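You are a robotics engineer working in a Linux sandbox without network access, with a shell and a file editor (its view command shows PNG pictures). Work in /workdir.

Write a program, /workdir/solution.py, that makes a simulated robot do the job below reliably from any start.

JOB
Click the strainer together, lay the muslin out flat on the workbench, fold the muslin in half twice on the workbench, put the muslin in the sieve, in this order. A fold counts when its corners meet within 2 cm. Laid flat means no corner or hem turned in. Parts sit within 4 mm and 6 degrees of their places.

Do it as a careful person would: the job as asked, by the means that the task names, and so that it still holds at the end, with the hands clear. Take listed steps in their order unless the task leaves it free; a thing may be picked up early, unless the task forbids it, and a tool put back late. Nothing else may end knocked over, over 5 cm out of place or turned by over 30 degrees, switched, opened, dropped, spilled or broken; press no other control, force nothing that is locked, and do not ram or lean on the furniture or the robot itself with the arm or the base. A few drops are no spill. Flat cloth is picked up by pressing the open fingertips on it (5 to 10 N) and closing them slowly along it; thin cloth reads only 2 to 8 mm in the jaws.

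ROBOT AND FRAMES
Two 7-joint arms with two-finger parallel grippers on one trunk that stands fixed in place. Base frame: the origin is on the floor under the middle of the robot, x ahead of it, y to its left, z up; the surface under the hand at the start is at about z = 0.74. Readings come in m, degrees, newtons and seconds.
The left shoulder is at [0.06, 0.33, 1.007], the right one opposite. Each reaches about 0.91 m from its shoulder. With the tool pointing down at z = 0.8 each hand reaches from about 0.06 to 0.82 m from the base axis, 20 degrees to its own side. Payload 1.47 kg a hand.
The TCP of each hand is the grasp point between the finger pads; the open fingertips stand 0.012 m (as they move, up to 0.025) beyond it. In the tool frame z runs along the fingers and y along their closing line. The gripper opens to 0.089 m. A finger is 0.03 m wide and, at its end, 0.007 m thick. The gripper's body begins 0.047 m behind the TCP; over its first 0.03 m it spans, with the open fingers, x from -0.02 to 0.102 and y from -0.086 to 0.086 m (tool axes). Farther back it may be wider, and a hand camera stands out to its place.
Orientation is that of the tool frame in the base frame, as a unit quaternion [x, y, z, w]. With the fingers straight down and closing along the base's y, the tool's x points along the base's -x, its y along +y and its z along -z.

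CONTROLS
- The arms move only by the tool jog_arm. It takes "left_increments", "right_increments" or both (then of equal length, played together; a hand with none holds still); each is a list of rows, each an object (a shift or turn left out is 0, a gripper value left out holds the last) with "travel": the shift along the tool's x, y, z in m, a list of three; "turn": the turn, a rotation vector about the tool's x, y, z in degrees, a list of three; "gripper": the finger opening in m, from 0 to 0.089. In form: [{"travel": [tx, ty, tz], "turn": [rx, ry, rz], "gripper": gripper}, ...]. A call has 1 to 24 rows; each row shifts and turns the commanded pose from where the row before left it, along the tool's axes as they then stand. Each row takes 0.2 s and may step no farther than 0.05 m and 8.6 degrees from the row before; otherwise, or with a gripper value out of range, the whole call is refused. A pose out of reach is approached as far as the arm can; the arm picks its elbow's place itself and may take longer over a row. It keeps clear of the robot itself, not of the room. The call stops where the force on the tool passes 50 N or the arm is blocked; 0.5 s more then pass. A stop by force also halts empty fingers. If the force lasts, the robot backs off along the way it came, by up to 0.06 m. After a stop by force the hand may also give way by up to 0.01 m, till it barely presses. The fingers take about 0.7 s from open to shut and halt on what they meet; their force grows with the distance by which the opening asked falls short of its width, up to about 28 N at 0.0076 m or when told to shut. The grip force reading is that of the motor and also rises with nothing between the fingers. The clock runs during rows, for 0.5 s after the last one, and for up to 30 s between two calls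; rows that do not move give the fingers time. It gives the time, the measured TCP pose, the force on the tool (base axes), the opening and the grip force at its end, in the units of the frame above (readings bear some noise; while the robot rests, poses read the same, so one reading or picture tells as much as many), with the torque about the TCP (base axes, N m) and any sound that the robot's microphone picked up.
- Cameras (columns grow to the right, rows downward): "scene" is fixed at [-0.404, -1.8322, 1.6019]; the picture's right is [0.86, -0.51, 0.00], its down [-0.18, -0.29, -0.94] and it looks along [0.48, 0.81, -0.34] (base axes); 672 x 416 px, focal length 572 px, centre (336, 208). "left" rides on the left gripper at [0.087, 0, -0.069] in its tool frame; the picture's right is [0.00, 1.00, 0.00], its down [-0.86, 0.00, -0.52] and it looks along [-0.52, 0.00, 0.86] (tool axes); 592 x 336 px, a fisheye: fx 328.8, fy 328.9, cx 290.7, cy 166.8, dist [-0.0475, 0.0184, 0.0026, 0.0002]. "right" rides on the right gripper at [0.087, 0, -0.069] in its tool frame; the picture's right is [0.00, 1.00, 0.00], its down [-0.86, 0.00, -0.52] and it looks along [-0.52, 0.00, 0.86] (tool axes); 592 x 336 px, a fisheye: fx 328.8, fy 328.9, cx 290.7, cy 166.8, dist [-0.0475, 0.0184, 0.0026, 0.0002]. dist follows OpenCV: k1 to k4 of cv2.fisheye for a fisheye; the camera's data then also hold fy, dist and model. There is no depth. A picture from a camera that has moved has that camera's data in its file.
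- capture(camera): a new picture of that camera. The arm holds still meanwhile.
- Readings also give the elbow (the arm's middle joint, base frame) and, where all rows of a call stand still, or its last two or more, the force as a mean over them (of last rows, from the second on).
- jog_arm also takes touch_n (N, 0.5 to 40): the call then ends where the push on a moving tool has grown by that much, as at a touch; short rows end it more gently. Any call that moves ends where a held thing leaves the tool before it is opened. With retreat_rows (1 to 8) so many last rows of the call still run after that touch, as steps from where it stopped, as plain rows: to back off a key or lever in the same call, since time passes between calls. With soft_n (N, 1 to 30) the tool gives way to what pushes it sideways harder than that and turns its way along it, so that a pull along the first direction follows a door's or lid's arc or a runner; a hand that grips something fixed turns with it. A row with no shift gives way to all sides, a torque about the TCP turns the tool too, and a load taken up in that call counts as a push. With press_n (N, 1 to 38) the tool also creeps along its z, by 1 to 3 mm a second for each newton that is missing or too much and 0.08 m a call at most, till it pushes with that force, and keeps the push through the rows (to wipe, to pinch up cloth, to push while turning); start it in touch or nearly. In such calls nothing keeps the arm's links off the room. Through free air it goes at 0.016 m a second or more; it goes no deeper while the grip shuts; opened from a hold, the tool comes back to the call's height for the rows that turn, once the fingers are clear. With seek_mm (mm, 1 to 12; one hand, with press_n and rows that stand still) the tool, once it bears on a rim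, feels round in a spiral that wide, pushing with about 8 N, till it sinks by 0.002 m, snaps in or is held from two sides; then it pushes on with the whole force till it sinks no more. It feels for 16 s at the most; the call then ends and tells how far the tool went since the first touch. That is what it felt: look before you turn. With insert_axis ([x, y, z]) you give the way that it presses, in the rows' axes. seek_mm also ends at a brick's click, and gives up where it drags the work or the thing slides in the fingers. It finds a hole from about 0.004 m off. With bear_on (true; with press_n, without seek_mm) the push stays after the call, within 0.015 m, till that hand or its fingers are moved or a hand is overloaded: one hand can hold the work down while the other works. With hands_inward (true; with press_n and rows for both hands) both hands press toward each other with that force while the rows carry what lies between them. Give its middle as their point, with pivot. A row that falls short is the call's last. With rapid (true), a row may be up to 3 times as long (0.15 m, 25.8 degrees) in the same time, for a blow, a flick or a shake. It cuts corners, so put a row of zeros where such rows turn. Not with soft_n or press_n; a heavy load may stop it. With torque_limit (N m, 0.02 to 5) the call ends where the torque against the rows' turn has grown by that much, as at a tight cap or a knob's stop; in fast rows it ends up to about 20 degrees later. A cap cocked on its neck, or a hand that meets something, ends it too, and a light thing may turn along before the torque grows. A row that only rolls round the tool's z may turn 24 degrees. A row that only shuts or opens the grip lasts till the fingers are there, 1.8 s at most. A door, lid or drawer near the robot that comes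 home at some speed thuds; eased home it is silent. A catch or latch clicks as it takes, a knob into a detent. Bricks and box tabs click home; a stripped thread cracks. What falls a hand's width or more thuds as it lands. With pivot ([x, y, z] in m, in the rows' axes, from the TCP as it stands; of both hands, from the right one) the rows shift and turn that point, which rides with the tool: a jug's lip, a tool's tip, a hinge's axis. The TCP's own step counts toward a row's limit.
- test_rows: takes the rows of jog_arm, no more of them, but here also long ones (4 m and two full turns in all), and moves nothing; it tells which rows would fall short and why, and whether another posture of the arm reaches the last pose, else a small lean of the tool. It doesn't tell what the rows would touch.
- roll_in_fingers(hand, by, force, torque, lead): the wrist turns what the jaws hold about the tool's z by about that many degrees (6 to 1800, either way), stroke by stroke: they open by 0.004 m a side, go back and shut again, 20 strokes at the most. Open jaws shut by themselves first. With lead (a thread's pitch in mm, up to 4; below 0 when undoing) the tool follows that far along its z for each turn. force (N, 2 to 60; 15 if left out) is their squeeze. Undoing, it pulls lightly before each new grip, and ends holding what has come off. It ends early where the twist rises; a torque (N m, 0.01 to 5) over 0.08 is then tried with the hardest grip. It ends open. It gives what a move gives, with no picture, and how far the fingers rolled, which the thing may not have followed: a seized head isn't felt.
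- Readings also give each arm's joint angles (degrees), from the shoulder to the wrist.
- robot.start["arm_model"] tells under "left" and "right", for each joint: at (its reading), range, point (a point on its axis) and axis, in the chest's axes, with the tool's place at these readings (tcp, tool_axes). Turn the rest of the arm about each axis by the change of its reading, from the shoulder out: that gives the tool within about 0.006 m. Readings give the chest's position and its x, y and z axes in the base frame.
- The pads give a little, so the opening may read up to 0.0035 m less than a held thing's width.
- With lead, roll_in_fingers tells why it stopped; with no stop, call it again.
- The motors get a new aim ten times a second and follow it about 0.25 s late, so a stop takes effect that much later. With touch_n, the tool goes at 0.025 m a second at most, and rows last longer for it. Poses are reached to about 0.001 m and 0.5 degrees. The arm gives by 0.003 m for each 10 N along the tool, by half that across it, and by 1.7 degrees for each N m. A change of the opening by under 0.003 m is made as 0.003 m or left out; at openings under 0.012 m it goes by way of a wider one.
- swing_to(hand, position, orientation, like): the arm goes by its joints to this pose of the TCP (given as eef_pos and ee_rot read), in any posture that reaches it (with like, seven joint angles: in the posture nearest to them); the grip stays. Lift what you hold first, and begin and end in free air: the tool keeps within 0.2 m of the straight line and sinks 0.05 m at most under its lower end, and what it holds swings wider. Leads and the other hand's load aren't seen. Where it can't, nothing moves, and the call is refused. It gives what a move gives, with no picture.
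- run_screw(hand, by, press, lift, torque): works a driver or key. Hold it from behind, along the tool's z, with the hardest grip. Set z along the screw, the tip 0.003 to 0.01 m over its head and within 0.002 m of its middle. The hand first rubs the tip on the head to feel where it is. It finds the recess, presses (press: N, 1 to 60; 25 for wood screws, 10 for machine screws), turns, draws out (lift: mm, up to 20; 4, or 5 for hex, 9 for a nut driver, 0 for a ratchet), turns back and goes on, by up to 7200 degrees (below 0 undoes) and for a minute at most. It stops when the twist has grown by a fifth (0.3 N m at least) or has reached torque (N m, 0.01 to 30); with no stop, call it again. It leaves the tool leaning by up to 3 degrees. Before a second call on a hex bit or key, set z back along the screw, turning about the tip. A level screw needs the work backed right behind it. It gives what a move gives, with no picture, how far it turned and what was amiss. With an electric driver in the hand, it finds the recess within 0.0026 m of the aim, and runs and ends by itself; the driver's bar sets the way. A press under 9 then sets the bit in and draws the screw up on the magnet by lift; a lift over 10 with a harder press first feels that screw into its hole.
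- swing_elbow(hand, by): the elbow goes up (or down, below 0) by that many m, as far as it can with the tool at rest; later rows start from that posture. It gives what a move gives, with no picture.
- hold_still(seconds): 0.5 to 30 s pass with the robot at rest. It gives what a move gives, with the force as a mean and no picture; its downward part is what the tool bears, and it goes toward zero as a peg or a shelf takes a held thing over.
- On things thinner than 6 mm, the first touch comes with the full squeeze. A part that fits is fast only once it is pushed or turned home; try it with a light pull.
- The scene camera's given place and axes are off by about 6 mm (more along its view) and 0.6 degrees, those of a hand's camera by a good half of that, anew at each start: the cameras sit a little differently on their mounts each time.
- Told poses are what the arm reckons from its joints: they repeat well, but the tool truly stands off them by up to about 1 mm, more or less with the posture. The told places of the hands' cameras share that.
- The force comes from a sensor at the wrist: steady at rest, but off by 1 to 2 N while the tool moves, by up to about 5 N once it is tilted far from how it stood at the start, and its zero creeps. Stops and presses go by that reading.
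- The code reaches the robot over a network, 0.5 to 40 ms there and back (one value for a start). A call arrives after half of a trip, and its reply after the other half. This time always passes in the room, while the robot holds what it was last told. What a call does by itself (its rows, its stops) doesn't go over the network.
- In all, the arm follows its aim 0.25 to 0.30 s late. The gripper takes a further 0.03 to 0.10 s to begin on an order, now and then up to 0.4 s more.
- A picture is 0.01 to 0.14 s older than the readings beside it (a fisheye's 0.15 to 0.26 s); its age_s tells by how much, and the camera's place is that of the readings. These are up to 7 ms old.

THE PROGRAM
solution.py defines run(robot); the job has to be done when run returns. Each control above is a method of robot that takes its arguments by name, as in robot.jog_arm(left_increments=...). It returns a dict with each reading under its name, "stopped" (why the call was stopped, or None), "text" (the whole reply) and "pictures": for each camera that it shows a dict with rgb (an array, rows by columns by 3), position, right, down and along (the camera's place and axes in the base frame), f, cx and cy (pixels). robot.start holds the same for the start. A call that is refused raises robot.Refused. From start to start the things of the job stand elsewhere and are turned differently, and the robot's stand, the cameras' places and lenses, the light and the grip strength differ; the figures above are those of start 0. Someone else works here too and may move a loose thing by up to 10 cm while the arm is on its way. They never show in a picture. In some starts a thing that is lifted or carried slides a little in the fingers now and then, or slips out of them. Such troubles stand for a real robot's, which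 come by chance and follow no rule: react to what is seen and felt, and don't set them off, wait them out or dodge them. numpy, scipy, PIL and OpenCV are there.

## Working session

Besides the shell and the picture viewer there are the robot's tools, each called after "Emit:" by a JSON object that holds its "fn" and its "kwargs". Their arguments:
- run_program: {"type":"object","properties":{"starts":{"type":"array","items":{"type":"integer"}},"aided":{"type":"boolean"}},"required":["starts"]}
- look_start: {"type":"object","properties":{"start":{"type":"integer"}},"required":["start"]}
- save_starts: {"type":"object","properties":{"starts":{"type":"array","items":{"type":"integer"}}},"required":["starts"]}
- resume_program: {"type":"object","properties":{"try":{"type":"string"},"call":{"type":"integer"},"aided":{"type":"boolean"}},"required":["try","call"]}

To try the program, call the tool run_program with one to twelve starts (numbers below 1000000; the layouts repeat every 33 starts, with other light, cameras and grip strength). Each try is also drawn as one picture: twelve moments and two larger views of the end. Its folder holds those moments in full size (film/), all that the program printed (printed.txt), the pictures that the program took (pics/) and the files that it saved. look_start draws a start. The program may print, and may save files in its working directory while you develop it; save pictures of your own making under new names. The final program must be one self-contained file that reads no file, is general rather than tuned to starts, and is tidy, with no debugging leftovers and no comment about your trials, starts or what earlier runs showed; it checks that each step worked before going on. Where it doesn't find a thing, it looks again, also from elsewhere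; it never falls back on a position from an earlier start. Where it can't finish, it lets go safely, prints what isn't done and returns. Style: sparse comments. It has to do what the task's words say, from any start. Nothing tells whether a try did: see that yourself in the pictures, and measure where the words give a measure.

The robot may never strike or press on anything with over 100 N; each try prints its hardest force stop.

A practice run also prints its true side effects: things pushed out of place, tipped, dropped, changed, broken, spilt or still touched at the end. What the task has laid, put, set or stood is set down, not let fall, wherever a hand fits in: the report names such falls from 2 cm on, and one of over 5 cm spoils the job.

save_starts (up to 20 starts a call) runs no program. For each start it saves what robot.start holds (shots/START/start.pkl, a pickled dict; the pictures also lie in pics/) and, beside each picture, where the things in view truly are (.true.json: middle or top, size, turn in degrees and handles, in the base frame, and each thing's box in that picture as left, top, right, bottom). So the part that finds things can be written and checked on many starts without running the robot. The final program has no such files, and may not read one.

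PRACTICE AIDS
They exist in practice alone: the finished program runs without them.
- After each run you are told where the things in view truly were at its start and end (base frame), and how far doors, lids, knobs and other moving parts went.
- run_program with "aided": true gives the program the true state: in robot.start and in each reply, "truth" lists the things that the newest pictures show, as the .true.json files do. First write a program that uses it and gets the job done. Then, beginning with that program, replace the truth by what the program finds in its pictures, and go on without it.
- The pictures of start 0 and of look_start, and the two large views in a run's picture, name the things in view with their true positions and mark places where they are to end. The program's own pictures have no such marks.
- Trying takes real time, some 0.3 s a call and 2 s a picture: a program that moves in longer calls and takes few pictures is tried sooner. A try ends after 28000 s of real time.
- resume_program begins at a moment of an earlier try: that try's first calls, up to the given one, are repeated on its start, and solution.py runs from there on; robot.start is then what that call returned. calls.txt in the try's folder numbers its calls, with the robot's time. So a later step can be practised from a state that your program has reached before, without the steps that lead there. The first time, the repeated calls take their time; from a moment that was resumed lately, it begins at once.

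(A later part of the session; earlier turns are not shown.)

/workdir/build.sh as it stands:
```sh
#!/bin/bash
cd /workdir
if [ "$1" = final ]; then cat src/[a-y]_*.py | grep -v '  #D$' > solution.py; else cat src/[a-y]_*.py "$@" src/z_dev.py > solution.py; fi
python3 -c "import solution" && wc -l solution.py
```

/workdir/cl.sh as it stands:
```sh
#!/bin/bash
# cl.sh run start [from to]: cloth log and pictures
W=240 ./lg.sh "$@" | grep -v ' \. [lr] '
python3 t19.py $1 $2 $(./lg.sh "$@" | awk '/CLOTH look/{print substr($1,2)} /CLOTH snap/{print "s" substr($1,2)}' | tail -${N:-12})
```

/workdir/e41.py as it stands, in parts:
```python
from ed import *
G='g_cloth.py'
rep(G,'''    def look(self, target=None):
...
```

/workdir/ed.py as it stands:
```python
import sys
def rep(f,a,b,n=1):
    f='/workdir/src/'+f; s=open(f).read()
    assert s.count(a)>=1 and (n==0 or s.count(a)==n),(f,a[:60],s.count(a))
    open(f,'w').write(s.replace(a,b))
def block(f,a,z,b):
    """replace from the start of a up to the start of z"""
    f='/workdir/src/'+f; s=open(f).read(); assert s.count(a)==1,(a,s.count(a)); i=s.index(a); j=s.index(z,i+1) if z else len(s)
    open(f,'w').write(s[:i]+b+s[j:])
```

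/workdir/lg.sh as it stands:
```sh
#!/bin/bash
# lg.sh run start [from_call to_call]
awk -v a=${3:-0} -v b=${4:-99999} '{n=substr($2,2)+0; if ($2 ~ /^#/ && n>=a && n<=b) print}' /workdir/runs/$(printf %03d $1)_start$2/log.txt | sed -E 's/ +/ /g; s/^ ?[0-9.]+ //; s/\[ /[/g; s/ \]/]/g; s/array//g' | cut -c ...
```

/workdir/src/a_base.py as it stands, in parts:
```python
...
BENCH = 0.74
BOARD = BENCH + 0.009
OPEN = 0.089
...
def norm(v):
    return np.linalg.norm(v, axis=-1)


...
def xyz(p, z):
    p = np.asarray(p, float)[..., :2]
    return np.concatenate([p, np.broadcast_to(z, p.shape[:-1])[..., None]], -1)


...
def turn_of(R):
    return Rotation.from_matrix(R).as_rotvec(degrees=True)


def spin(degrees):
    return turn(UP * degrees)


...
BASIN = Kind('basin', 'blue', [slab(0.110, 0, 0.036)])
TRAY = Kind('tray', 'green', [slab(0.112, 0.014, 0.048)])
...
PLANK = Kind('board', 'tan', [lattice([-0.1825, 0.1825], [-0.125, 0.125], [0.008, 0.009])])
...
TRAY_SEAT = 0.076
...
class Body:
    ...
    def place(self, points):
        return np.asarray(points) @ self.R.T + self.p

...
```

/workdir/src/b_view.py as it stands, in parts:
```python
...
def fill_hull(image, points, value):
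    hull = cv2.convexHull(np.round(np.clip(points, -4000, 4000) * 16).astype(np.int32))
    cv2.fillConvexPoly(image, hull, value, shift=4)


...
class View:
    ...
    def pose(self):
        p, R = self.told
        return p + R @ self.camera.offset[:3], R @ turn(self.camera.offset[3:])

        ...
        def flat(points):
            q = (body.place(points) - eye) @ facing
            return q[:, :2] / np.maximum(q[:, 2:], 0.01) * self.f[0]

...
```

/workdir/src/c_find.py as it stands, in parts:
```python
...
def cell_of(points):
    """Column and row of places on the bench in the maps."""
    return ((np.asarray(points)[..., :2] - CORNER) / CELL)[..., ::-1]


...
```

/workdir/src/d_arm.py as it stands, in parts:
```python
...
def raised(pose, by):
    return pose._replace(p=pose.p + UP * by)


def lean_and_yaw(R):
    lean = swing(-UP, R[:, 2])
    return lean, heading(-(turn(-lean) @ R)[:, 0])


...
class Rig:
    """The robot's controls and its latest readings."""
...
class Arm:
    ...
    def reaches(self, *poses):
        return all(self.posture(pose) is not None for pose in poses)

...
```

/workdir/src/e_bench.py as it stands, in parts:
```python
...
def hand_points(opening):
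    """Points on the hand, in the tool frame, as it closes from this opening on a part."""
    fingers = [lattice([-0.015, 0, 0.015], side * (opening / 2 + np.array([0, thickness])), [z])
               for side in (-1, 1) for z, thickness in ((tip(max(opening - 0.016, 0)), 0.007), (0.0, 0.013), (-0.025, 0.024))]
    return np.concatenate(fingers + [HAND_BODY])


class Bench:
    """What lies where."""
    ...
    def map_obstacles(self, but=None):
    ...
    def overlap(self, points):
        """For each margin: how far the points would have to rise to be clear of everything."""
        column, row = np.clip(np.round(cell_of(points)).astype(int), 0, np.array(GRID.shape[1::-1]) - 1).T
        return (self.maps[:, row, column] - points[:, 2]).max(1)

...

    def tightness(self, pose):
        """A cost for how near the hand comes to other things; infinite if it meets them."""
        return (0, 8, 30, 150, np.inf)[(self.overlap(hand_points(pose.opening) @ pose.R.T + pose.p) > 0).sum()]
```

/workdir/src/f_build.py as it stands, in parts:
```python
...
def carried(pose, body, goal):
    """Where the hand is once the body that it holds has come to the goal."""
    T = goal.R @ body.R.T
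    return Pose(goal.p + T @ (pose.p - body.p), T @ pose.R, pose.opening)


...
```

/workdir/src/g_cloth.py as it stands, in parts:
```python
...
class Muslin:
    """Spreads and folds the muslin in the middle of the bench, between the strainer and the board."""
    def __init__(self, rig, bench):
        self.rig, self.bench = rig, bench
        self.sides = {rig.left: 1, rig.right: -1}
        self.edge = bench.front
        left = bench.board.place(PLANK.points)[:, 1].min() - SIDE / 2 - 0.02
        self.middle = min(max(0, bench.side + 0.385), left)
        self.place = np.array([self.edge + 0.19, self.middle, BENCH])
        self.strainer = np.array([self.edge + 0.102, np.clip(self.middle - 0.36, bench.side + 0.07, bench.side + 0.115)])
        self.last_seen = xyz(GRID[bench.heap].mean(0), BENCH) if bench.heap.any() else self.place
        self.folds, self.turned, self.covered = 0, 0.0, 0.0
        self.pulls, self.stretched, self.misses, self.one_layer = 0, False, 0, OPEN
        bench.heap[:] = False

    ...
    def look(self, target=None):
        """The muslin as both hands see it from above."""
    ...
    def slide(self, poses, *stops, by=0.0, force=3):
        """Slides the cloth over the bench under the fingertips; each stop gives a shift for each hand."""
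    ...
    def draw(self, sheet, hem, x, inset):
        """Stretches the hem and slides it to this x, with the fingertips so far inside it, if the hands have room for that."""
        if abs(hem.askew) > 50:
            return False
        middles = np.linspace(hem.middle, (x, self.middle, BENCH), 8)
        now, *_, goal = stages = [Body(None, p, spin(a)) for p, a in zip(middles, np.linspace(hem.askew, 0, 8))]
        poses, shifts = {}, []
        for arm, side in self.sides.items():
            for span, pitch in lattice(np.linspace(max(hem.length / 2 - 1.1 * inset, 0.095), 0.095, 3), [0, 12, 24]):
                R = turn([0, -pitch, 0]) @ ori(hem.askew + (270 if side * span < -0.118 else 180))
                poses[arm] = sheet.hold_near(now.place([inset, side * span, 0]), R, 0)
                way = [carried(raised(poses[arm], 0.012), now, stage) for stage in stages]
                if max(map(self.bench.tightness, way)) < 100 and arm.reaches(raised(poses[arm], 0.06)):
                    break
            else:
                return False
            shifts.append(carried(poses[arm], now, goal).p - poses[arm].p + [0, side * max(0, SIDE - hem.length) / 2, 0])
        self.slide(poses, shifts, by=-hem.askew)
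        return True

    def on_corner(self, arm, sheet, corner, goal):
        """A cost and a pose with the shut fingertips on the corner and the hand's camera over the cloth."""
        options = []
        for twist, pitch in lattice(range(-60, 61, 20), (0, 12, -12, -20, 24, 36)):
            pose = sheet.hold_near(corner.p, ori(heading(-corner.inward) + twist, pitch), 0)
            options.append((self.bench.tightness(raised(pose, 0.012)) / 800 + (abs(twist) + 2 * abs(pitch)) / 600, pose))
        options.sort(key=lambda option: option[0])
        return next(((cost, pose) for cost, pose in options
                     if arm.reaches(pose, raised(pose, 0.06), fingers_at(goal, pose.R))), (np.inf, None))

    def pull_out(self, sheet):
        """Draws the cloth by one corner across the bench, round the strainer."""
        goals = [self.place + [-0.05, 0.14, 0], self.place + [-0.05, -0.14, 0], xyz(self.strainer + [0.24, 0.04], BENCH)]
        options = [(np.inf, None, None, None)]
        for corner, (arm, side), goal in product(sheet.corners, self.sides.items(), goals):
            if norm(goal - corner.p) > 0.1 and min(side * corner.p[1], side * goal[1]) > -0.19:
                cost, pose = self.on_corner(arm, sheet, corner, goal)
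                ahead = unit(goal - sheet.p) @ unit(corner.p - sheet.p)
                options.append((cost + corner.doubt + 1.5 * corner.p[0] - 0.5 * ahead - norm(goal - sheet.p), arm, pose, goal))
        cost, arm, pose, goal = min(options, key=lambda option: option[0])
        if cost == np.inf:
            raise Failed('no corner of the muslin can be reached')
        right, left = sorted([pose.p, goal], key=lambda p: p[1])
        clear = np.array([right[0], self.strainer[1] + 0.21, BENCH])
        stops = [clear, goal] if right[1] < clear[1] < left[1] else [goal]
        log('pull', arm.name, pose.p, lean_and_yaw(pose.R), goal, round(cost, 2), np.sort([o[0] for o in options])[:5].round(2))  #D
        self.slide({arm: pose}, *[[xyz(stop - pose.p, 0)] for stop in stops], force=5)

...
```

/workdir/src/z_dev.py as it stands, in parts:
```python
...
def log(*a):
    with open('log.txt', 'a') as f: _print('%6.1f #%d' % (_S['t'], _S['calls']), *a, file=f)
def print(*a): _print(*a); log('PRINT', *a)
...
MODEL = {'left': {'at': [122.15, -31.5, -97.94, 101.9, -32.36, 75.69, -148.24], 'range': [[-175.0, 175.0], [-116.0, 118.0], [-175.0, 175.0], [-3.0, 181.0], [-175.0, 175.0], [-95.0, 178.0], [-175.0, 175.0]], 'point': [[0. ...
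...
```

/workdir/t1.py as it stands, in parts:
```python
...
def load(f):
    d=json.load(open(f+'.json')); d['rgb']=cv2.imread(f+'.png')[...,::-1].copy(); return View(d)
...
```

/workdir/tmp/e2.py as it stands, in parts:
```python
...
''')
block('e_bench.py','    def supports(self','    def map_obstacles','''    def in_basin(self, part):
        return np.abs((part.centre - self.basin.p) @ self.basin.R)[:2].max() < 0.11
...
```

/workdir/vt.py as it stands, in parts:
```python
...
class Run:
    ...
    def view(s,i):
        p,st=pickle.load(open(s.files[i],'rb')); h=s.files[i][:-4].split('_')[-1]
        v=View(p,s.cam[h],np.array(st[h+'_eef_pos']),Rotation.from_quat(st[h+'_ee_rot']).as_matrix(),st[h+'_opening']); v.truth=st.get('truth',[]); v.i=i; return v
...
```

```bash
cd /workdir && cat > e42.py <<'E'
from ed import *
G='g_cloth.py'
rep('e_bench.py','''    def tightness(self, pose):
        """A cost for how near the hand comes to other things; infinite if it meets them."""
        return (0, 8, 30, 150, np.inf)[(self.overlap(hand_points(pose.opening) @ pose.R.T + pose.p) > 0).sum()]
''','''    def tightness(self, pose, on_bench=False):
        """A cost for how near the hand comes to other things; infinite if it meets them."""
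        points = hand_points(pose.opening) @ pose.R.T + pose.p
        if on_bench:
            points[:, 2] = np.maximum(points[:, 2] - 0.004, BENCH + 0.008)
        return (0, 8, 30, 150, np.inf)[(self.overlap(points) > 0).sum()]
''')
rep(G,'''                way = [carried(raised(poses[arm], 0.012), now, stage) for stage in stages]
                if max(map(self.bench.tightness, way)) < 100 and arm.reaches(raised(poses[arm], 0.06)):
''','''                tightness = max(self.bench.tightness(carried(poses[arm], now, stage), on_bench=True) for stage in stages)
                if tightness < 100 and arm.reaches(raised(poses[arm], 0.06)):
''')
rep(G,'''            options.append((self.bench.tightness(raised(pose, 0.012)) / 800 + (abs(twist) + 2 * abs(pitch)) / 600, pose))
''','''            repeats = sum(norm(pose.p - old.p) < 0.015 and norm(turn_of(pose.R @ old.R.T)) < 25 for old in self.pulled_at)
            cost = self.bench.tightness(pose, on_bench=True) / 800 + (abs(twist) + 2 * abs(pitch)) / 600 + 0.5 * repeats
            options.append((cost, pose))
''')
rep(G,"(0, 12, -12, -20, 24, 36)","(0, 12, -12, -20, -28, 24, 36)")
rep(G,"self.pulls, self.stretched, self.misses, self.one_layer = 0, False, 0, OPEN","self.tries, self.pulled_at, self.stretched = 0, [], False\n        self.misses, self.one_layer = 0, OPEN")
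rep(G,"self.pulls","self.tries",0)
rep(G,"        self.slide({arm: pose}, *[[xyz(stop","        self.pulled_at.append(pose)\n        self.slide({arm: pose}, *[[xyz(stop")
E
python3 e42.py; ./build.sh; cat > t42.py <<'E'
import sys,re
from vt import *
exec(re.search(r'^MODEL = .*$',open('src/z_dev.py').read(),re.M).group(0))
def go(d):
    n,s=re.match(r'runs/(\d+)_start(\d+)',d).groups(); r=Run(int(n),int(s))
    m=re.search(r'#(\d+) corners',r.log)
    if not m: return ''
    k=int(m.group(1)); views=[r.view(k-1),r.view(k)]
    st=pickle.load(open(r.files[k],'rb'))[1]; st['arm_model']=MODEL
    class Rb: start=st
    rig=Rig(Rb); b=Bench(rig)
    f=re.search(r'front (\S+) side (\S+) board \[(.*)\] (\S+)',r.log); b.front,b.side=float(f[1]),float(f[2]); b.board=Body(PLANK,np.array(f[3].split(),float),spin(float(f[4])))
    fill_hull(b.floor, cell_of(b.board.place(PLANK.points)), BOARD)
    M=Muslin(rig,b); b.tray=Body(TRAY,xyz(M.strainer,BENCH+TRAY_SEAT),np.eye(3)); b.basin=Body(BASIN,xyz(M.strainer,BENCH),np.eye(3))
    M.views_of=lambda t:views; M.strainer_has_moved=lambda v:False
    sh=M.look(); b.map_obstacles(); out=[]
    M.slide=lambda poses,*st,**k: out.append([(a.name[0],(p.p[:2]-[b.front,b.side]).round(3),round(norm(lean_and_yaw(p.R)[0])),round(lean_and_yaw(p.R)[1]),b.tightness(p,True),[b.tightness(p._replace(p=p.p+st[0][0]*t),True) for t in (.15,.3,.45,.6,.8)]) for a,p in poses.items()])
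    t=time.time(); M.pull_out(sh)
    return '%s %s %.1fs'%(d[5:],out[0][0],time.time()-t)
from multiprocessing import Pool
print('\n'.join(Pool(4).map(go,sorted(glob.glob('runs/093_start*')+glob.glob('runs/08[678]_start*')))))
E
python3 t42.py | sed 's/array//'
```

```text
1988 solution.py

086_start1012 ('r', ([0.513, 0.424]), 24, 169, 0, [0, 0, 0, 0, 0]) 4.1s
086_start1013 ('r', ([0.264, 0.21 ]), 28, 154, 8, [8, 8, 8, 8, 8]) 3.1s
086_start1014 ('r', ([0.262, 0.215]), 20, 162, 8, [8, 8, 8, 8, 8]) 2.1s
086_start1015 ('r', ([0.261, 0.215]), 20, 163, 8, [8, 8, 8, 8, 8]) 2.9s
086_start1016 ('r', ([0.257, 0.212]), 20, 167, 8, [8, 8, 8, 8, 8]) 3.6s
086_start1017 ('r', ([0.257, 0.214]), 20, 163, 8, [8, 8, 8, 8, 8]) 3.5s
086_start1018 ('r', ([0.256, 0.217]), 20, 163, 8, [8, 8, 8, 8, 8]) 2.4s
086_start1019 ('r', ([0.26 , 0.231]), 0, 179, 30, [30, 8, 0, 0, 0]) 3.1s
086_start1020 ('r', ([0.261, 0.217]), 20, 164, 8, [8, 8, 8, 8, 8]) 3.2s
086_start1021 ('r', ([0.258, 0.22 ]), 20, 178, 0, [0, 0, 0, 0, 0]) 2.9s
086_start1022 ('l', ([0.26 , 0.215]), 20, 162, 8, [8, 8, 8, 8, 8]) 4.2s
087_start1002 ('l', ([0.261, 0.216]), 0, 164, 30, [30, 30, 30, 30, 30]) 3.2s
087_start1023 ('r', ([0.261, 0.211]), 20, 163, 8, [8, 8, 8, 8, 8]) 3.1s
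087_start1024 ('r', ([0.259, 0.223]), 20, 159, 8, [8, 8, 8, 8, 8]) 3.0s
087_start1025 ('r', ([0.264, 0.213]), 0, 163, 30, [30, 30, 30, 30, 8]) 2.3s
087_start1026 ('r', ([0.247, 0.227]), 20, 178, 8, [8, 0, 0, 0, 0]) 1.7s
087_start1027 ('r', ([0.257, 0.216]), 20, 163, 8, [8, 8, 8, 8, 8]) 2.7s
087_start1028 ('r', ([0.26 , 0.216]), 20, 164, 8, [8, 8, 8, 8, 8]) 3.1s
087_start1029 ('r', ([0.258, 0.212]), 20, 168, 0, [0, 0, 0, 0, 0]) 2.8s
087_start1030 ('r', ([0.26 , 0.212]), 20, 164, 8, [8, 8, 8, 8, 8]) 3.5s
087_start1031 ('r', ([0.264, 0.212]), 20, 162, 8, [8, 8, 8, 8, 8]) 2.7s
087_start1032 ('r', ([0.261, 0.214]), 20, 162, 8, [8, 8, 8, 8, 8]) 3.0s
087_start1035 ('r', ([0.26 , 0.215]), 20, 163, 8, [8, 8, 8, 8, 8]) 3.9s
088_start1042 ('r', ([0.492, 0.436]), 24, 175, 0, [0, 0, 0, 0, 0]) 2.1s
088_start1059 ('r', ([0.244, 0.236]), 20, -177, 8, [8, 0, 0, 0, 0]) 2.5s
088_start1075 ('l', ([0.483, 0.44 ]), 36, 145, 0, [0, 0, 0, 0, 0]) 2.4s
088_start1092 ('r', ([0.247, 0.222]), 28, 179, 8, [0, 0, 0, 0, 0]) 3.2s
088_start1108 ('l', ([0.481, 0.438]), 36, 141, 0, [0, 0, 0, 0, 0]) 3.6s
088_start1125 ('r', ([0.259, 0.232]), 20, 165, 8, [8, 8, 8, 8, 0]) 2.7s
088_start1141 ('r', ([0.488, 0.263]), 24, -137, 0, [0, 0, 0, 0, 0]) 2.4s
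088_start1158 ('r', ([0.269, 0.23 ]), 0, 167, 30, [8, 8, 8, 8, 8]) 2.5s
093_start1042 ('r', ([0.495, 0.263]), 24, -134, 0, [0, 0, 0, 0, 0]) 3.4s
093_start1108 ('l', ([0.481, 0.442]), 36, 140, 0, [0, 0, 0, 0, 0]) 3.6s
093_start1125 ('r', ([0.251, 0.191]), 28, 158, 30, [30, 30, 30, 30, 30]) 2.4s
093_start1141 ('r', ([0.486, 0.263]), 24, -139, 0, [0, 0, 0, 0, 0]) 3.2s
093_start1224 ('r', ([0.247, 0.198]), 28, 175, 30, [8, 0, 0, 0, 0]) 3.1s
093_start1230 ('r', ([0.259, 0.211]), 20, 165, 8, [8, 8, 8, 8, 8]) 3.0s
093_start1234 ('r', ([0.26 , 0.213]), 28, 160, 8, [8, 8, 8, 8, 8]) 1.7s
093_start1240 ('r', ([0.486, 0.435]), 24, 178, 0, [0, 0, 0, 0, 0]) 3.3s
093_start1245 ('r', ([0.26 , 0.216]), 20, 162, 8, [8, 8, 8, 8, 8]) 2.4s
093_start1250 ('r', ([0.264, 0.232]), 0, 175, 30, [30, 8, 0, 0, 0]) 1.5s
093_start1257 ('r', ([0.242, 0.23 ]), 28, 164, 30, [30, 30, 30, 30, 30]) 2.7s
093_start1273 ('r', ([0.49, 0.43]), 24, -173, 0, [0, 0, 0, 0, 0]) 1.8s
```

```bash
cd /workdir && python3 - <<'E'
from ed import *
G='g_cloth.py'
rep(G,"(0, 12, -12, -20, -28, 24, 36)","(0, 12, -12, -20, 24, 36)")
rep(G,"np.array([self.edge + 0.102, np.clip","np.array([self.edge + 0.078, np.clip")
E
python3 t42.py | sed 's/array//'
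```

```text
086_start1012 ('r', ([0.513, 0.424]), 24, 169, 0, [0, 0, 0, 0, 0]) 2.2s
086_start1013 ('r', ([0.264, 0.21 ]), 0, 154, 8, [8, 8, 8, 8, 0]) 2.9s
086_start1014 ('l', ([0.265, 0.214]), 0, 162, 0, [0, 0, 0, 0, 0]) 3.0s
086_start1015 ('r', ([0.264, 0.214]), 0, 163, 0, [0, 0, 0, 0, 0]) 2.5s
086_start1016 ('r', ([0.26 , 0.213]), 0, 147, 30, [30, 30, 30, 8, 0]) 3.0s
086_start1017 ('r', ([0.26 , 0.213]), 0, 163, 8, [8, 0, 0, 0, 0]) 2.7s
086_start1018 ('r', ([0.259, 0.216]), 0, 163, 8, [0, 0, 0, 0, 0]) 2.4s
086_start1019 ('r', ([0.262, 0.231]), 0, 159, 0, [0, 0, 0, 0, 0]) 2.5s
086_start1020 ('r', ([0.264, 0.216]), 0, 144, 30, [30, 30, 30, 30, 8]) 2.8s
086_start1021 ('r', ([0.261, 0.22 ]), 0, 158, 8, [8, 8, 8, 8, 0]) 1.6s
086_start1022 ('l', ([0.263, 0.214]), 0, 162, 0, [0, 0, 0, 0, 0]) 3.5s
087_start1002 ('l', ([0.261, 0.216]), 0, 164, 0, [0, 0, 0, 0, 0]) 2.3s
087_start1023 ('r', ([0.264, 0.21 ]), 0, 143, 30, [30, 30, 30, 30, 0]) 2.5s
087_start1024 ('r', ([0.262, 0.222]), 0, 159, 8, [0, 0, 0, 0, 0]) 1.8s
087_start1025 ('r', ([0.264, 0.213]), 0, 163, 0, [0, 0, 0, 0, 0]) 3.1s
087_start1026 ('r', ([0.25 , 0.227]), 0, 158, 30, [30, 30, 30, 30, 8]) 1.8s
087_start1027 ('r', ([0.259, 0.215]), 0, 163, 8, [8, 8, 0, 0, 0]) 2.1s
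087_start1028 ('r', ([0.263, 0.215]), 0, 144, 30, [30, 30, 30, 30, 8]) 2.1s
087_start1029 ('r', ([0.261, 0.213]), 0, 148, 30, [30, 30, 30, 8, 0]) 3.0s
087_start1030 ('r', ([0.263, 0.213]), 0, 144, 30, [30, 30, 30, 30, 0]) 2.7s
087_start1031 ('r', ([0.267, 0.211]), 0, 162, 0, [0, 0, 0, 0, 0]) 2.1s
087_start1032 ('r', ([0.264, 0.213]), 0, 162, 8, [0, 0, 0, 0, 0]) 2.4s
087_start1035 ('l', ([0.262, 0.215]), 0, 163, 0, [0, 0, 0, 0, 0]) 3.1s
088_start1042 ('r', ([0.492, 0.436]), 24, 175, 0, [0, 0, 0, 0, 0]) 2.0s
088_start1059 ('r', ([0.247, 0.238]), 0, 163, 8, [8, 8, 8, 8, 8]) 2.4s
088_start1075 ('l', ([0.483, 0.44 ]), 36, 145, 0, [0, 0, 0, 0, 0]) 2.6s
088_start1092 ('r', ([0.247, 0.222]), 0, 179, 30, [30, 8, 0, 0, 0]) 1.9s
088_start1108 ('l', ([0.481, 0.438]), 36, 141, 0, [0, 0, 0, 0, 0]) 2.9s
088_start1125 ('r', ([0.262, 0.232]), 0, 165, 0, [0, 0, 0, 0, 0]) 2.1s
088_start1141 ('r', ([0.488, 0.263]), 24, -137, 0, [0, 0, 0, 0, 0]) 2.8s
088_start1158 ('r', ([0.269, 0.232]), 0, 147, 8, [8, 8, 8, 8, 0]) 2.6s
093_start1042 ('r', ([0.495, 0.263]), 24, -134, 0, [0, 0, 0, 0, 0]) 2.3s
093_start1108 ('l', ([0.481, 0.442]), 36, 140, 0, [0, 0, 0, 0, 0]) 3.0s
093_start1125 ('r', ([0.244, 0.194]), 12, 158, 8, [8, 8, 8, 8, 8]) 1.8s
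093_start1141 ('r', ([0.486, 0.263]), 24, -139, 0, [0, 0, 0, 0, 0]) 2.9s
093_start1224 ('r', ([0.244, 0.199]), 20, 155, 8, [8, 8, 8, 8, 8]) 2.9s
093_start1230 ('r', ([0.262, 0.212]), 0, 145, 30, [30, 30, 30, 30, 0]) 2.3s
093_start1234 ('r', ([0.259, 0.213]), 0, 160, 8, [0, 0, 0, 0, 0]) 1.5s
093_start1240 ('r', ([0.486, 0.435]), 24, 178, 0, [0, 0, 0, 0, 0]) 2.4s
093_start1245 ('l', ([0.263, 0.215]), 0, 162, 0, [0, 0, 0, 0, 0]) 2.2s
093_start1250 ('r', ([0.264, 0.232]), 0, 155, 8, [8, 8, 8, 0, 0]) 1.3s
093_start1257 ('r', ([0.242, 0.23 ]), 0, 164, 30, [30, 30, 30, 30, 8]) 2.4s
093_start1273 ('r', ([0.49, 0.43]), 24, -173, 0, [0, 0, 0, 0, 0]) 1.3s
```

```bash
cd /workdir && python3 - <<'E'
from ed import *
G='g_cloth.py'
rep(G,"on_bench=True) / 800","on_bench=True) / 400")
E
sed -i 's/^    M=Muslin(rig,b);/    b.floor[(GRID[...,0]>b.front+0.45)\&(GRID[...,1]>b.side+0.26)]=1; M=Muslin(rig,b);/' t42.py; python3 t42.py | sed 's/array//; s/_start/ /' | awk '{$NF=""; print}' | tr -d "'(),[]" | paste - - | column -t | cut -c1-200
```

```text
bash: column: command not found
```

```bash
cd /workdir && python3 t42.py | sed 's/array//; s/_start/ /' | awk 'NF{$NF=""; print}' | tr -d "'(),[]" | paste - -
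```

```text
086 1012 r 0.264 0.215 0 163 8 8 0 0 0 0 	086 1013 r 0.264 0.21  0 154 8 8 8 8 8 0 
086 1014 l 0.265 0.214 0 162 0 0 0 0 0 0 	086 1015 r 0.264 0.214 0 163 0 0 0 0 0 0 
086 1016 r 0.26  0.211 0 167 8 0 0 0 0 0 	086 1017 r 0.26  0.213 0 163 8 8 0 0 0 0 
086 1018 r 0.259 0.216 0 163 8 0 0 0 0 0 	086 1019 r 0.262 0.231 0 159 0 0 0 0 0 0 
086 1020 r 0.264 0.216 0 164 8 8 0 0 0 0 	086 1021 r 0.261 0.22  0 158 8 8 8 8 8 0 
086 1022 l 0.263 0.214 0 162 0 0 0 0 0 0 	087 1002 l 0.261 0.216 0 164 0 0 0 0 0 0 
087 1023 r 0.264 0.21  0 163 8 0 0 0 0 0 	087 1024 r 0.262 0.222 0 159 8 0 0 0 0 0 
087 1025 r 0.264 0.213 0 163 0 0 0 0 0 0 	087 1026 r 0.25  0.227 0 178 8 8 0 0 0 0 
087 1027 r 0.259 0.215 0 163 8 8 8 0 0 0 	087 1028 r 0.263 0.215 0 164 8 8 8 0 0 0 
087 1029 r 0.261 0.211 0 168 8 0 0 0 0 0 	087 1030 r 0.263 0.211 0 164 8 0 0 0 0 0 
087 1031 r 0.267 0.211 0 162 0 0 0 0 0 0 	087 1032 r 0.264 0.213 0 162 8 0 0 0 0 0 
087 1035 l 0.262 0.215 0 163 0 0 0 0 0 0 	088 1042 r 0.273 0.172 0 148 8 8 8 8 8 0 
088 1059 r 0.247 0.238 0 163 8 8 8 8 8 8 	088 1075 r 0.275 0.204 0 150 0 0 0 0 0 0 
088 1092 r 0.244 0.223 20 159 8 8 8 8 8 8 	088 1108 r 0.276 0.169 0 138 8 8 8 8 8 0 
088 1125 r 0.262 0.232 0 165 0 0 0 0 0 0 	088 1141 r 0.281 0.208 0 130 8 8 8 8 8 0 
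088 1158 r 0.269 0.232 0 147 8 8 8 8 8 0 	093 1042 r 0.269 0.176 0 148 8 8 8 8 8 8 
093 1108 r 0.274 0.163 0 152 0 0 0 0 0 0 	093 1125 r 0.244 0.194 12 158 8 8 8 8 8 8 
093 1141 r 0.281 0.176 0 144 0 0 0 0 0 0 	093 1224 r 0.244 0.199 20 155 8 8 8 8 8 8 
093 1230 r 0.262 0.21  0 165 8 8 0 0 0 0 	093 1234 r 0.259 0.213 0 160 8 0 0 0 0 0 
093 1240 r 0.277 0.179 0 143 8 8 8 8 8 0 	093 1245 l 0.263 0.215 0 162 0 0 0 0 0 0 
093 1250 r 0.264 0.232 0 155 8 8 8 8 0 0 	093 1257 r 0.235 0.232 12 164 8 8 8 8 8 8 
093 1273 r 0.293 0.202 0 123 8 8 8 8 0 0 	
```

```bash
cd /workdir && cat > t43.py <<'E'
import glob,re,sys,numpy as np,ast
np.set_printoptions(linewidth=250,suppress=True)
def gap(c): return np.linalg.norm(c[:,None,:2]-c[None,:,:2],axis=-1).max()
A=[];B=[];C=[]
for d in sorted(glob.glob('runs/%s_start*/log.txt'%sys.argv[1])):
    L=open(d).read().split('\n'); f1=f2=s=pre=flat=None; last=None
    for l in L:
        m=re.search(r'CLOTH (look|sieve|before).*?(\[\[.*\]\])',l)
        if m:
            last=np.array(ast.literal_eval(m[2]),float)
            if m[1]=='sieve': s=last
            if m[1]=='before': pre=last
        if 'STATE 0' in l: flat=last
        if 'STATE 1' in l: f1=last
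        if 'STATE 2' in l: f2=last
    if s is None: continue
    o=np.argsort(np.arctan2(*(flat-flat.mean(0))[:,1::-1].T))[[2,1,0,3]]  # far left, far right, near right, near left
    f1,f2,s=f1[o],f2[o],s[o]
    a=np.r_[(f1[3]-f1[0])[:2],(f1[2]-f1[1])[:2]]; b=(f2-f2[1])[[0,2,3],:2].ravel(); c=(s-s[1])[[0,2,3],:2].ravel()
    A.append(a);B.append(b);C.append(c)
    print(d[5:-8].replace('_start',' '),a.astype(int),b.astype(int),c.astype(int),'gaps %.0f %.0f %.0f'%(gap(f2),gap(pre),gap(s)))
for X in A,B,C: print(np.mean(X,0).round(1),np.std(X,0).round(1))
E
python3 t43.py '0[89][367]'
```

```text
083 19 [-8  4  6  3] [-8 11 -3  7 -2 -3] [-15 -12  -4  -5   3  -5] gaps 15 18 19
083 3 [-4  0 -5 -6] [-11   5   4  -2  -8   0] [-10 -14   0   1  -5 -13] gaps 17 19 18
086 1012 [-4 -3 -1 -6] [ 5  1  6  0  7 -4] [-2 -1  1  5  2  4] gaps 8 7 7
086 1013 [-7 -1  2 -4] [-1  7  4  3  3  0] [-16  -5  -2   8  -4   5] gaps 8 16 19
086 1014 [-7  4  2 -1] [-7  7  1  3 -2  0] [ -7 -10  -3   0  -3  -6] gaps 10 11 12
086 1015 [-6 -1 -1 -6] [0 7 4 2 2 0] [-12  -5  -2   5  -5   2] gaps 7 9 14
086 1016 [-5 -3 -3 -7] [ 0  4  7 -2  2  0] [-8 -4  0  6 -4  1] gaps 9 11 13
086 1017 [-5 -6 -2 -6] [-1  4  5  0  0 -2] [-8 -6 -2  5 -4 -2] gaps 7 9 13
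086 1018 [-3 -2  1 -4] [0 7 3 3 2 4] [-12  -2  -4   5  -8   3] gaps 7 10 12
086 1019 [-6  0 -1 -8] [-1  3  6  2  3 -4] [-6 -4 -1  7  1  4] gaps 8 10 12
086 1020 [-7  0  4 -4] [1 7 3 6 6 0] [-10  -2  -5   4  -4   5] gaps 9 8 10
086 1021 [-1 -1 -2 -6] [-1  4  5  0  2  0] [-8 -8 -1  1 -4 -2] gaps 7 9 11
086 1022 [-1 -1  4 -5] [1 6 2 6 6 2] [-8 -3 -5  1 -4  3] gaps 6 8 9
087 1002 [-5  0  2 -4] [-1  9  3  4  2  4] [-12  -2  -4   5  -7   3] gaps 9 11 12
087 1023 [-3 -2  3 -5] [1 3 4 4 4 0] [-6 -5 -2  5 -4  2] gaps 6 6 11
087 1024 [-4  0  4 -4] [0 7 3 4 5 4] [-11  -1  -4   6  -7   5] gaps 7 9 11
087 1025 [-3  0  3 -3] [11  3  2  4 15  0] [-4  8 -3  3 -1 13] gaps 15 14 13
087 1026 [-3  1  4 -4] [-1  9  4  4  3  5] [-14  -5  -3   5  -8   1] gaps 9 11 15
087 1027 [-5 -3  0 -5] [-1  6  4  2  1  0] [-10  -5  -2   4  -5  -1] gaps 6 8 12
087 1028 [-4  0  0 -4] [1 4 3 2 6 0] [-7 -1 -3  3 -3  3] gaps 6 8 7
087 1029 [-3 -2 -3 -6] [-2  4  4 -2  1  0] [-11  -4  -2   4  -7  -1] gaps 8 10 12
087 1030 [-4 -4 -5 -6] [ 3  4  7 -3  6  0] [-9  0  2  6 -4  5] gaps 8 9 13
087 1031 [-8  3  5 -3] [-1  3  2  4  3 -5] [-6 -5 -5  4  1  3] gaps 9 11 11
087 1032 [ -1  -2  -5 -10] [ 0  2  7 -2  3 -1] [-8 -4  1  6 -5  1] gaps 8 13 13
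087 1035 [-5  0  1 -4] [-3  6  3  3  1 -1] [-12  -3  -5   6  -5   3] gaps 8 10 12
093 1042 [-3  0 -5 -5] [-8  7  3 -1 -4  3] [-12 -11   1   1  -9  -5] gaps 14 15 18
093 1108 [ 6  0 -4 -3] [-4  0  2 -4  0  5] [-6 -7  3  1 -6 -3] gaps 9 11 12
093 1141 [ 0  0 -5 -6] [-4  6  5 -2 -2  4] [-13  -9   0   3 -11  -5] gaps 12 16 18
093 1230 [-5 -1 -1 -5] [-3  6  4  2  0  1] [-9 -6 -2  5 -5  0] gaps 8 10 13
093 1234 [-6  2  2 -3] [-2  4  3  3  3 -4] [-7 -5 -4  3 -2  2] gaps 9 11 9
093 1240 [ 1  0 -5 -9] [ 2  4  8 -2  4  3] [-12  -2  -1   7  -9   3] gaps 8 10 14
093 1245 [-1 -4  3 -6] [1 5 6 3 3 2] [-6 -4 -2  3 -2 -1] gaps 7 8 8
093 1250 [-4  2  1 -6] [-8  9  3  4 -3  3] [-13 -10  -3   3  -7  -4] gaps 12 15 16
093 1257 [-3  1  1 -3] [-6  8  4  2 -2  3] [-14 -10  -3   5  -9  -2] gaps 12 14 19
093 1273 [13 -2 -6 -1] [-11  -5   0  -6 -11   7] [  2 -10   4   2  -8  -9] gaps 17 18 16
[-3.3 -0.6 -0.2 -4.7] [3.9 2.1 3.4 2.3]
[-1.7  5.1  3.7  1.5  1.7  0.7] [4.3 2.9 2.1 3.  4.4 2.8]
[-9.2 -5.1 -1.9  3.8 -4.6  0.3] [3.7 4.1 2.3 2.5 3.2 4.7]
```

```bash
cd /workdir && W=170 ./lg.sh 93 1141 | grep -B26 -A1 'PRINT' | cut -c1-170
```

```text
#205 before pick [0.6088 -0.1062 0.] 0.8173913043478261
#206 . l [0.4437 0.4168 0.8776] [-10 -7 -3 140 0 47 63] F [0.9, 0.1, -0.5] g 0.0378 0.1 
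#207 . l [0.4452 0.4172 0.8088] [-10 2 -3 144 0 34 62] F [1.0, 0.1, -0.3] g 0.0378 0.1 {'touch_n': 6}
#208 . l [0.4452 0.4172 0.8088] [-10 2 -3 144 0 34 62] F [1.0, 0.1, -0.5] g 0.0221 27.5 
#208 picked 0.0221
#208 carry [[445, 417, 858], [469, 376, 858], [481, 331, 858], [479, 281, 858], [469, 229, 858], [469, 180, 831], [489, 138, 871], [530, 102, 871]]
#209 . l [0.47 0.1791 0.8311] [7 6 13 134 -2 40 67] F [0.6, 0.1, -0.5] g 0.0218 27.3 
#210 . l [0.5563 0.0856 0.8572] [13 23 15 106 -8 52 62] F [0.9, 0.1, -0.6] g 0.0218 27.6 
#212 CHECK basin [0.475 0.002 0.758] err [0.6 -0.1 0.] tilt 0/0 yaw -0.0 m 0.87 watched at hover
#212 CHECK leg [0.556 0.086 0.839] err [-5.9 -4.1 22.6] tilt 0/4 m 0.00 in hand
#213 . l [0.5571 0.0835 0.8502] [13 24 15 106 -8 50 62] F [0.2, 0.8, 3.2] g 0.0218 28.3 
#214 . l [0.5571 0.0835 0.8502] [13 24 15 106 -8 50 62] F [0.4, 0.3, 0.7] g 0.0218 28.0 {'touch_n': 4}
#214 first stop [0.4668 -0.3781 44.4]
#215 . l [0.5576 0.0835 0.8502] [13 24 15 106 -8 50 62] F [-1.5, 1.2, 7.7] g 0.0218 28.1 {'press_n': 9}
#216 . l [0.5602 0.0836 0.8501] [13 24 15 106 -8 50 62] F [-2.4, 3.2, 18.6] g 0.0218 27.9 {'press_n': 18}
#217 . l [0.5597 0.0908 0.8484] [12 24 14 106 -7 50 60] F [-1.7, -0.1, 7.6] g 0.0218 27.6 {'press_n': 18, 'seek_mm': 6}
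#217 !! ['the left tool went since the first touch: [-0.0006, 0.007, -0.0014]']
#218 . l [0.5646 0.092 0.8477] [13 24 14 106 -8 49 61] F [-1.0, 4.3, 24.3] g 0.0218 27.8 {'press_n': 24}
#218 pressed [7.9668 8.1219 41.9] False
#219 . l [0.5523 0.084 0.8561] [13 24 15 106 -7 53 61] F [0.8, 0.2, -0.3] g 0.0218 28.0 
#219 carry [[557, 84, 871], [509, 131, 871], [473, 179, 835], [455, 226, 858], [457, 273, 858], [474, 320, 858], [499, 366, 838], [524, 413, 839], [543, 460, 839], [556, 
#220 . l [0.4805 0.3318 0.8571] [-2 0 2 137 0 43 63] F [0.8, -0.1, -0.4] g 0.0218 27.1 
#221 . l [0.5608 0.5306 0.8288] [-14 23 -9 111 5 47 65] F [0.9, 0.3, -0.5] g 0.0218 28.1 
#222 . l [0.561 0.5305 0.8198] [-14 24 -9 111 5 46 65] F [0.8, -0.1, 0.2] g 0.0218 27.5 {'touch_n': 3}
#223 . l [0.561 0.5305 0.8197] [-14 24 -9 111 5 46 65] F [0.8, -0.1, 0.2] g 0.0378 0.3 
#224 . l [0.5609 0.5305 0.8945] [-13 18 -10 107 4 56 66] F [0.6, -0.2, -0.4] g 0.0378 0.1 
#224 PRINT trying again: the leg did not click in
#225 . l [0.5608 0.5305 0.8945] [-13 18 -10 107 4 56 66] F [0.6, 0.2, -0.3] g 0.0515 0.1 
```

```bash
cd /workdir && cat >> t43.py <<'E'
if len(sys.argv)>2:
    B=np.array(B).reshape(-1,3,2); C=np.array(C).reshape(-1,3,2); z=np.zeros((len(B),1,2)); w=np.array([1,0,1])[:,None]
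    for dx in 0,2,3,4,5:
        print(dx,[ '%d: %.1f/%.0f/%.0f'%(dy,np.mean(g**4)**.25,g[0].max(),g[1].max()) for dy in (0,-2,-3,-4,-5) for g in [np.array([[gap(x) for x in np.concatenate([X+w*s,z],1)] for X,s in ((B,[dx,dy]),(C,[-dy,dx]))])]])
E
python3 t43.py '0[89][367]' 1 | tail -5
```

```text
0 ['0: 12.8/17/19', '-2: 12.0/16/19', '-3: 11.7/16/19', '-4: 11.5/16/19', '-5: 11.4/16/19']
2 ['0: 12.1/17/19', '-2: 11.3/17/19', '-3: 11.1/17/19', '-4: 10.9/17/19', '-5: 11.0/18/19']
3 ['0: 11.9/18/19', '-2: 11.1/18/19', '-3: 11.0/18/19', '-4: 10.9/18/19', '-5: 11.0/19/19']
4 ['0: 11.9/19/19', '-2: 11.2/19/19', '-3: 11.0/19/19', '-4: 11.0/19/19', '-5: 11.1/20/19']
5 ['0: 11.9/20/19', '-2: 11.3/20/19', '-3: 11.2/20/19', '-4: 11.3/20/19', '-5: 11.4/21/19']
```

```bash
cd /workdir && N=12 ./cl.sh 93 1273 380 | grep -E 'CLOTH|STATE|fold|taut' | cut -c1-210 | tail -28
```

```text
#391 CLOTH snap [[580, 171, 1103], [588, 170, 797], [569, -145, 775], [580, -167, 1109]] top 1.112 open 0.07 sides [306 316 335 338]
#399 CLOTH look [0.512 0.001] [0.342 0.334] yaw 1.4 area 0.997 [10. 3. 1. 15.] [[339, 160, 743], [666, 170, 741], [688, -161, 741], [353, -164, 742]] top 0.749 open 0.96 sides [327 332 335 324]
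#399 STATE 0
#411 CLOTH look [0.495 0.005] [0.33 0.326] yaw -90.0 area 0.977 [2. 14. 0. 2.] [[318, 167, 728], [644, 171, 741], [659, -160, 741], [323, -156, 742]] top 0.747 open 0.98 sides [326 331 336 323]
#411 fold [([0.6231, 0.143 , 0.74]), ([0.6446, -0.139 , 0.74])]
#414 CLOTH before scoop [[318, 167, 728], [644, 171, 741], [659, -160, 741], [323, -156, 742]] top 0.747 open 0.98 sides [326 331 336 323]
#422 CLOTH snap [[323, 167, 764], [640, 171, 741], [656, -160, 741], [326, -153, 756]] top 0.764 open 0.97 sides [318 331 330 320]
#426 CLOTH snap [[633, 169, 770], [643, 171, 741], [660, -159, 741], [644, -160, 761]] top 0.77 open 0.49 sides [31 330 26 329]
#433 CLOTH look [0.573 0.002] [0.336 0.17] yaw -90.0 area 0.509 [6. 6. 4. 6.] [[658, 168, 743], [645, 170, 741], [660, -159, 741], [654, -160, 742]] top 0.758 open 0.5 sides [13 329 6 328]
#433 STATE 1
#444 CLOTH look [0.527 -0.015] [0.335 0.169] yaw -17.0 area 0.495 [8. 8. 8. 5.] [[398, 114, 742], [392, 103, 741], [709, 20, 741], [707, 14, 742]] top 0.757 open 0.5 sides [13 328 6 325]
#455 CLOTH look [0.532 0.] [0.338 0.17] yaw -1.1 area 0.496 [11. 11. 8. 5.] [[376, 91, 742], [374, 79, 741], [700, 85, 741], [700, 79, 742]] top 0.757 open 0.49 sides [12 326 6 324]
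#466 CLOTH look [0.491 -0.118] [0.32 0.174] yaw 0.4 area 0.485 [2. 1. 12. 7.] [[327, -27, 742], [324, -40, 741], [646, -25, 741], [646, -31, 742]] top 0.757 open 0.49 sides [13 322 6 319]
#466 fold [([0.6286, -0.109 , 0.74])]
#469 CLOTH before scoop [[327, -27, 742], [324, -40, 741], [646, -25, 741], [646, -31, 742]] top 0.757 open 0.49 sides [13 322 6 319]
#476 CLOTH snap [[323, -30, 747], [321, -42, 746], [646, -25, 741], [646, -31, 742]] top 0.756 open 0.49 sides [12 325 6 323]
#480 CLOTH snap [[635, -19, 749], [634, -32, 753], [647, -26, 741], [647, -32, 742]] top 0.77 open 0.26 sides [14 19 6 19]
#487 CLOTH look [0.567 -0.114] [0.172 0.172] yaw -86.4 area 0.260 [11. 8. 4. 7.] [[636, -19, 741], [636, -31, 744], [647, -26, 741], [647, -32, 742]] top 0.765 open 0.26 sides [12 12 6 17]
#492 CLOTH look [0.567 -0.113] [0.172 0.172] yaw 3.1 area 0.258 [2. 10. 6. 9.] [[636, -19, 741], [636, -31, 744], [647, -26, 741], [647, -32, 742]] top 0.765 open 0.26 sides [12 12 6 17]
#492 STATE 2
#520 CLOTH look [0.567 -0.114] [0.172 0.172] yaw 3.8 area 0.259 [4. 11. 6. 8.] [[636, -19, 741], [636, -31, 744], [647, -26, 741], [647, -32, 742]] top 0.765 open 0.26 sides [12 12 6 17]
#525 CLOTH look [0.567 -0.113] [0.172 0.171] yaw 3.2 area 0.257 [2. 9. 6. 9.] [[636, -19, 741], [636, -31, 744], [647, -26, 741], [647, -32, 742]] top 0.765 open 0.26 sides [12 12 6 17]
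#538 CLOTH look [0.477 -0.006] [0.174 0.168] yaw 48.7 area 0.257 [11. 10. 2. 5.] [[366, -24, 741], [374, -16, 743], [362, -10, 741], [367, -7, 742]] top 0.764 open 0.27 sides [11 14 6 17]
#549 CLOTH look [0.422 -0.05] [0.173 0.167] yaw 45.0 area 0.250 [10. 30. 3. 4.] [[308, -62, 740], [317, -55, 744], [306, -48, 738], [310, -44, 742]] top 0.764 open 0.27 sides [12 14 7 18]
#558 CLOTH before scoop [[308, -62, 740], [317, -55, 744], [306, -48, 738], [310, -44, 742]] top 0.764 open 0.27 sides [12 14 7 18]
#565 CLOTH snap [[319, -60, 771], [322, -53, 767], [319, -46, 768], [320, -43, 768]] top 0.771 open 0.25 sides [9 8 3 17]
#570 CLOTH snap [[414, -324, 880], [421, -321, 876], [424, -314, 876], [427, -312, 877]] top 0.88 open 0.25 sides [9 8 4 18]
#578 CLOTH sieve [[398, -308, 835], [408, -309, 838], [406, -299, 835], [410, -297, 836]] top 0.852 open 0.26 sides [10 11 5 16]
```

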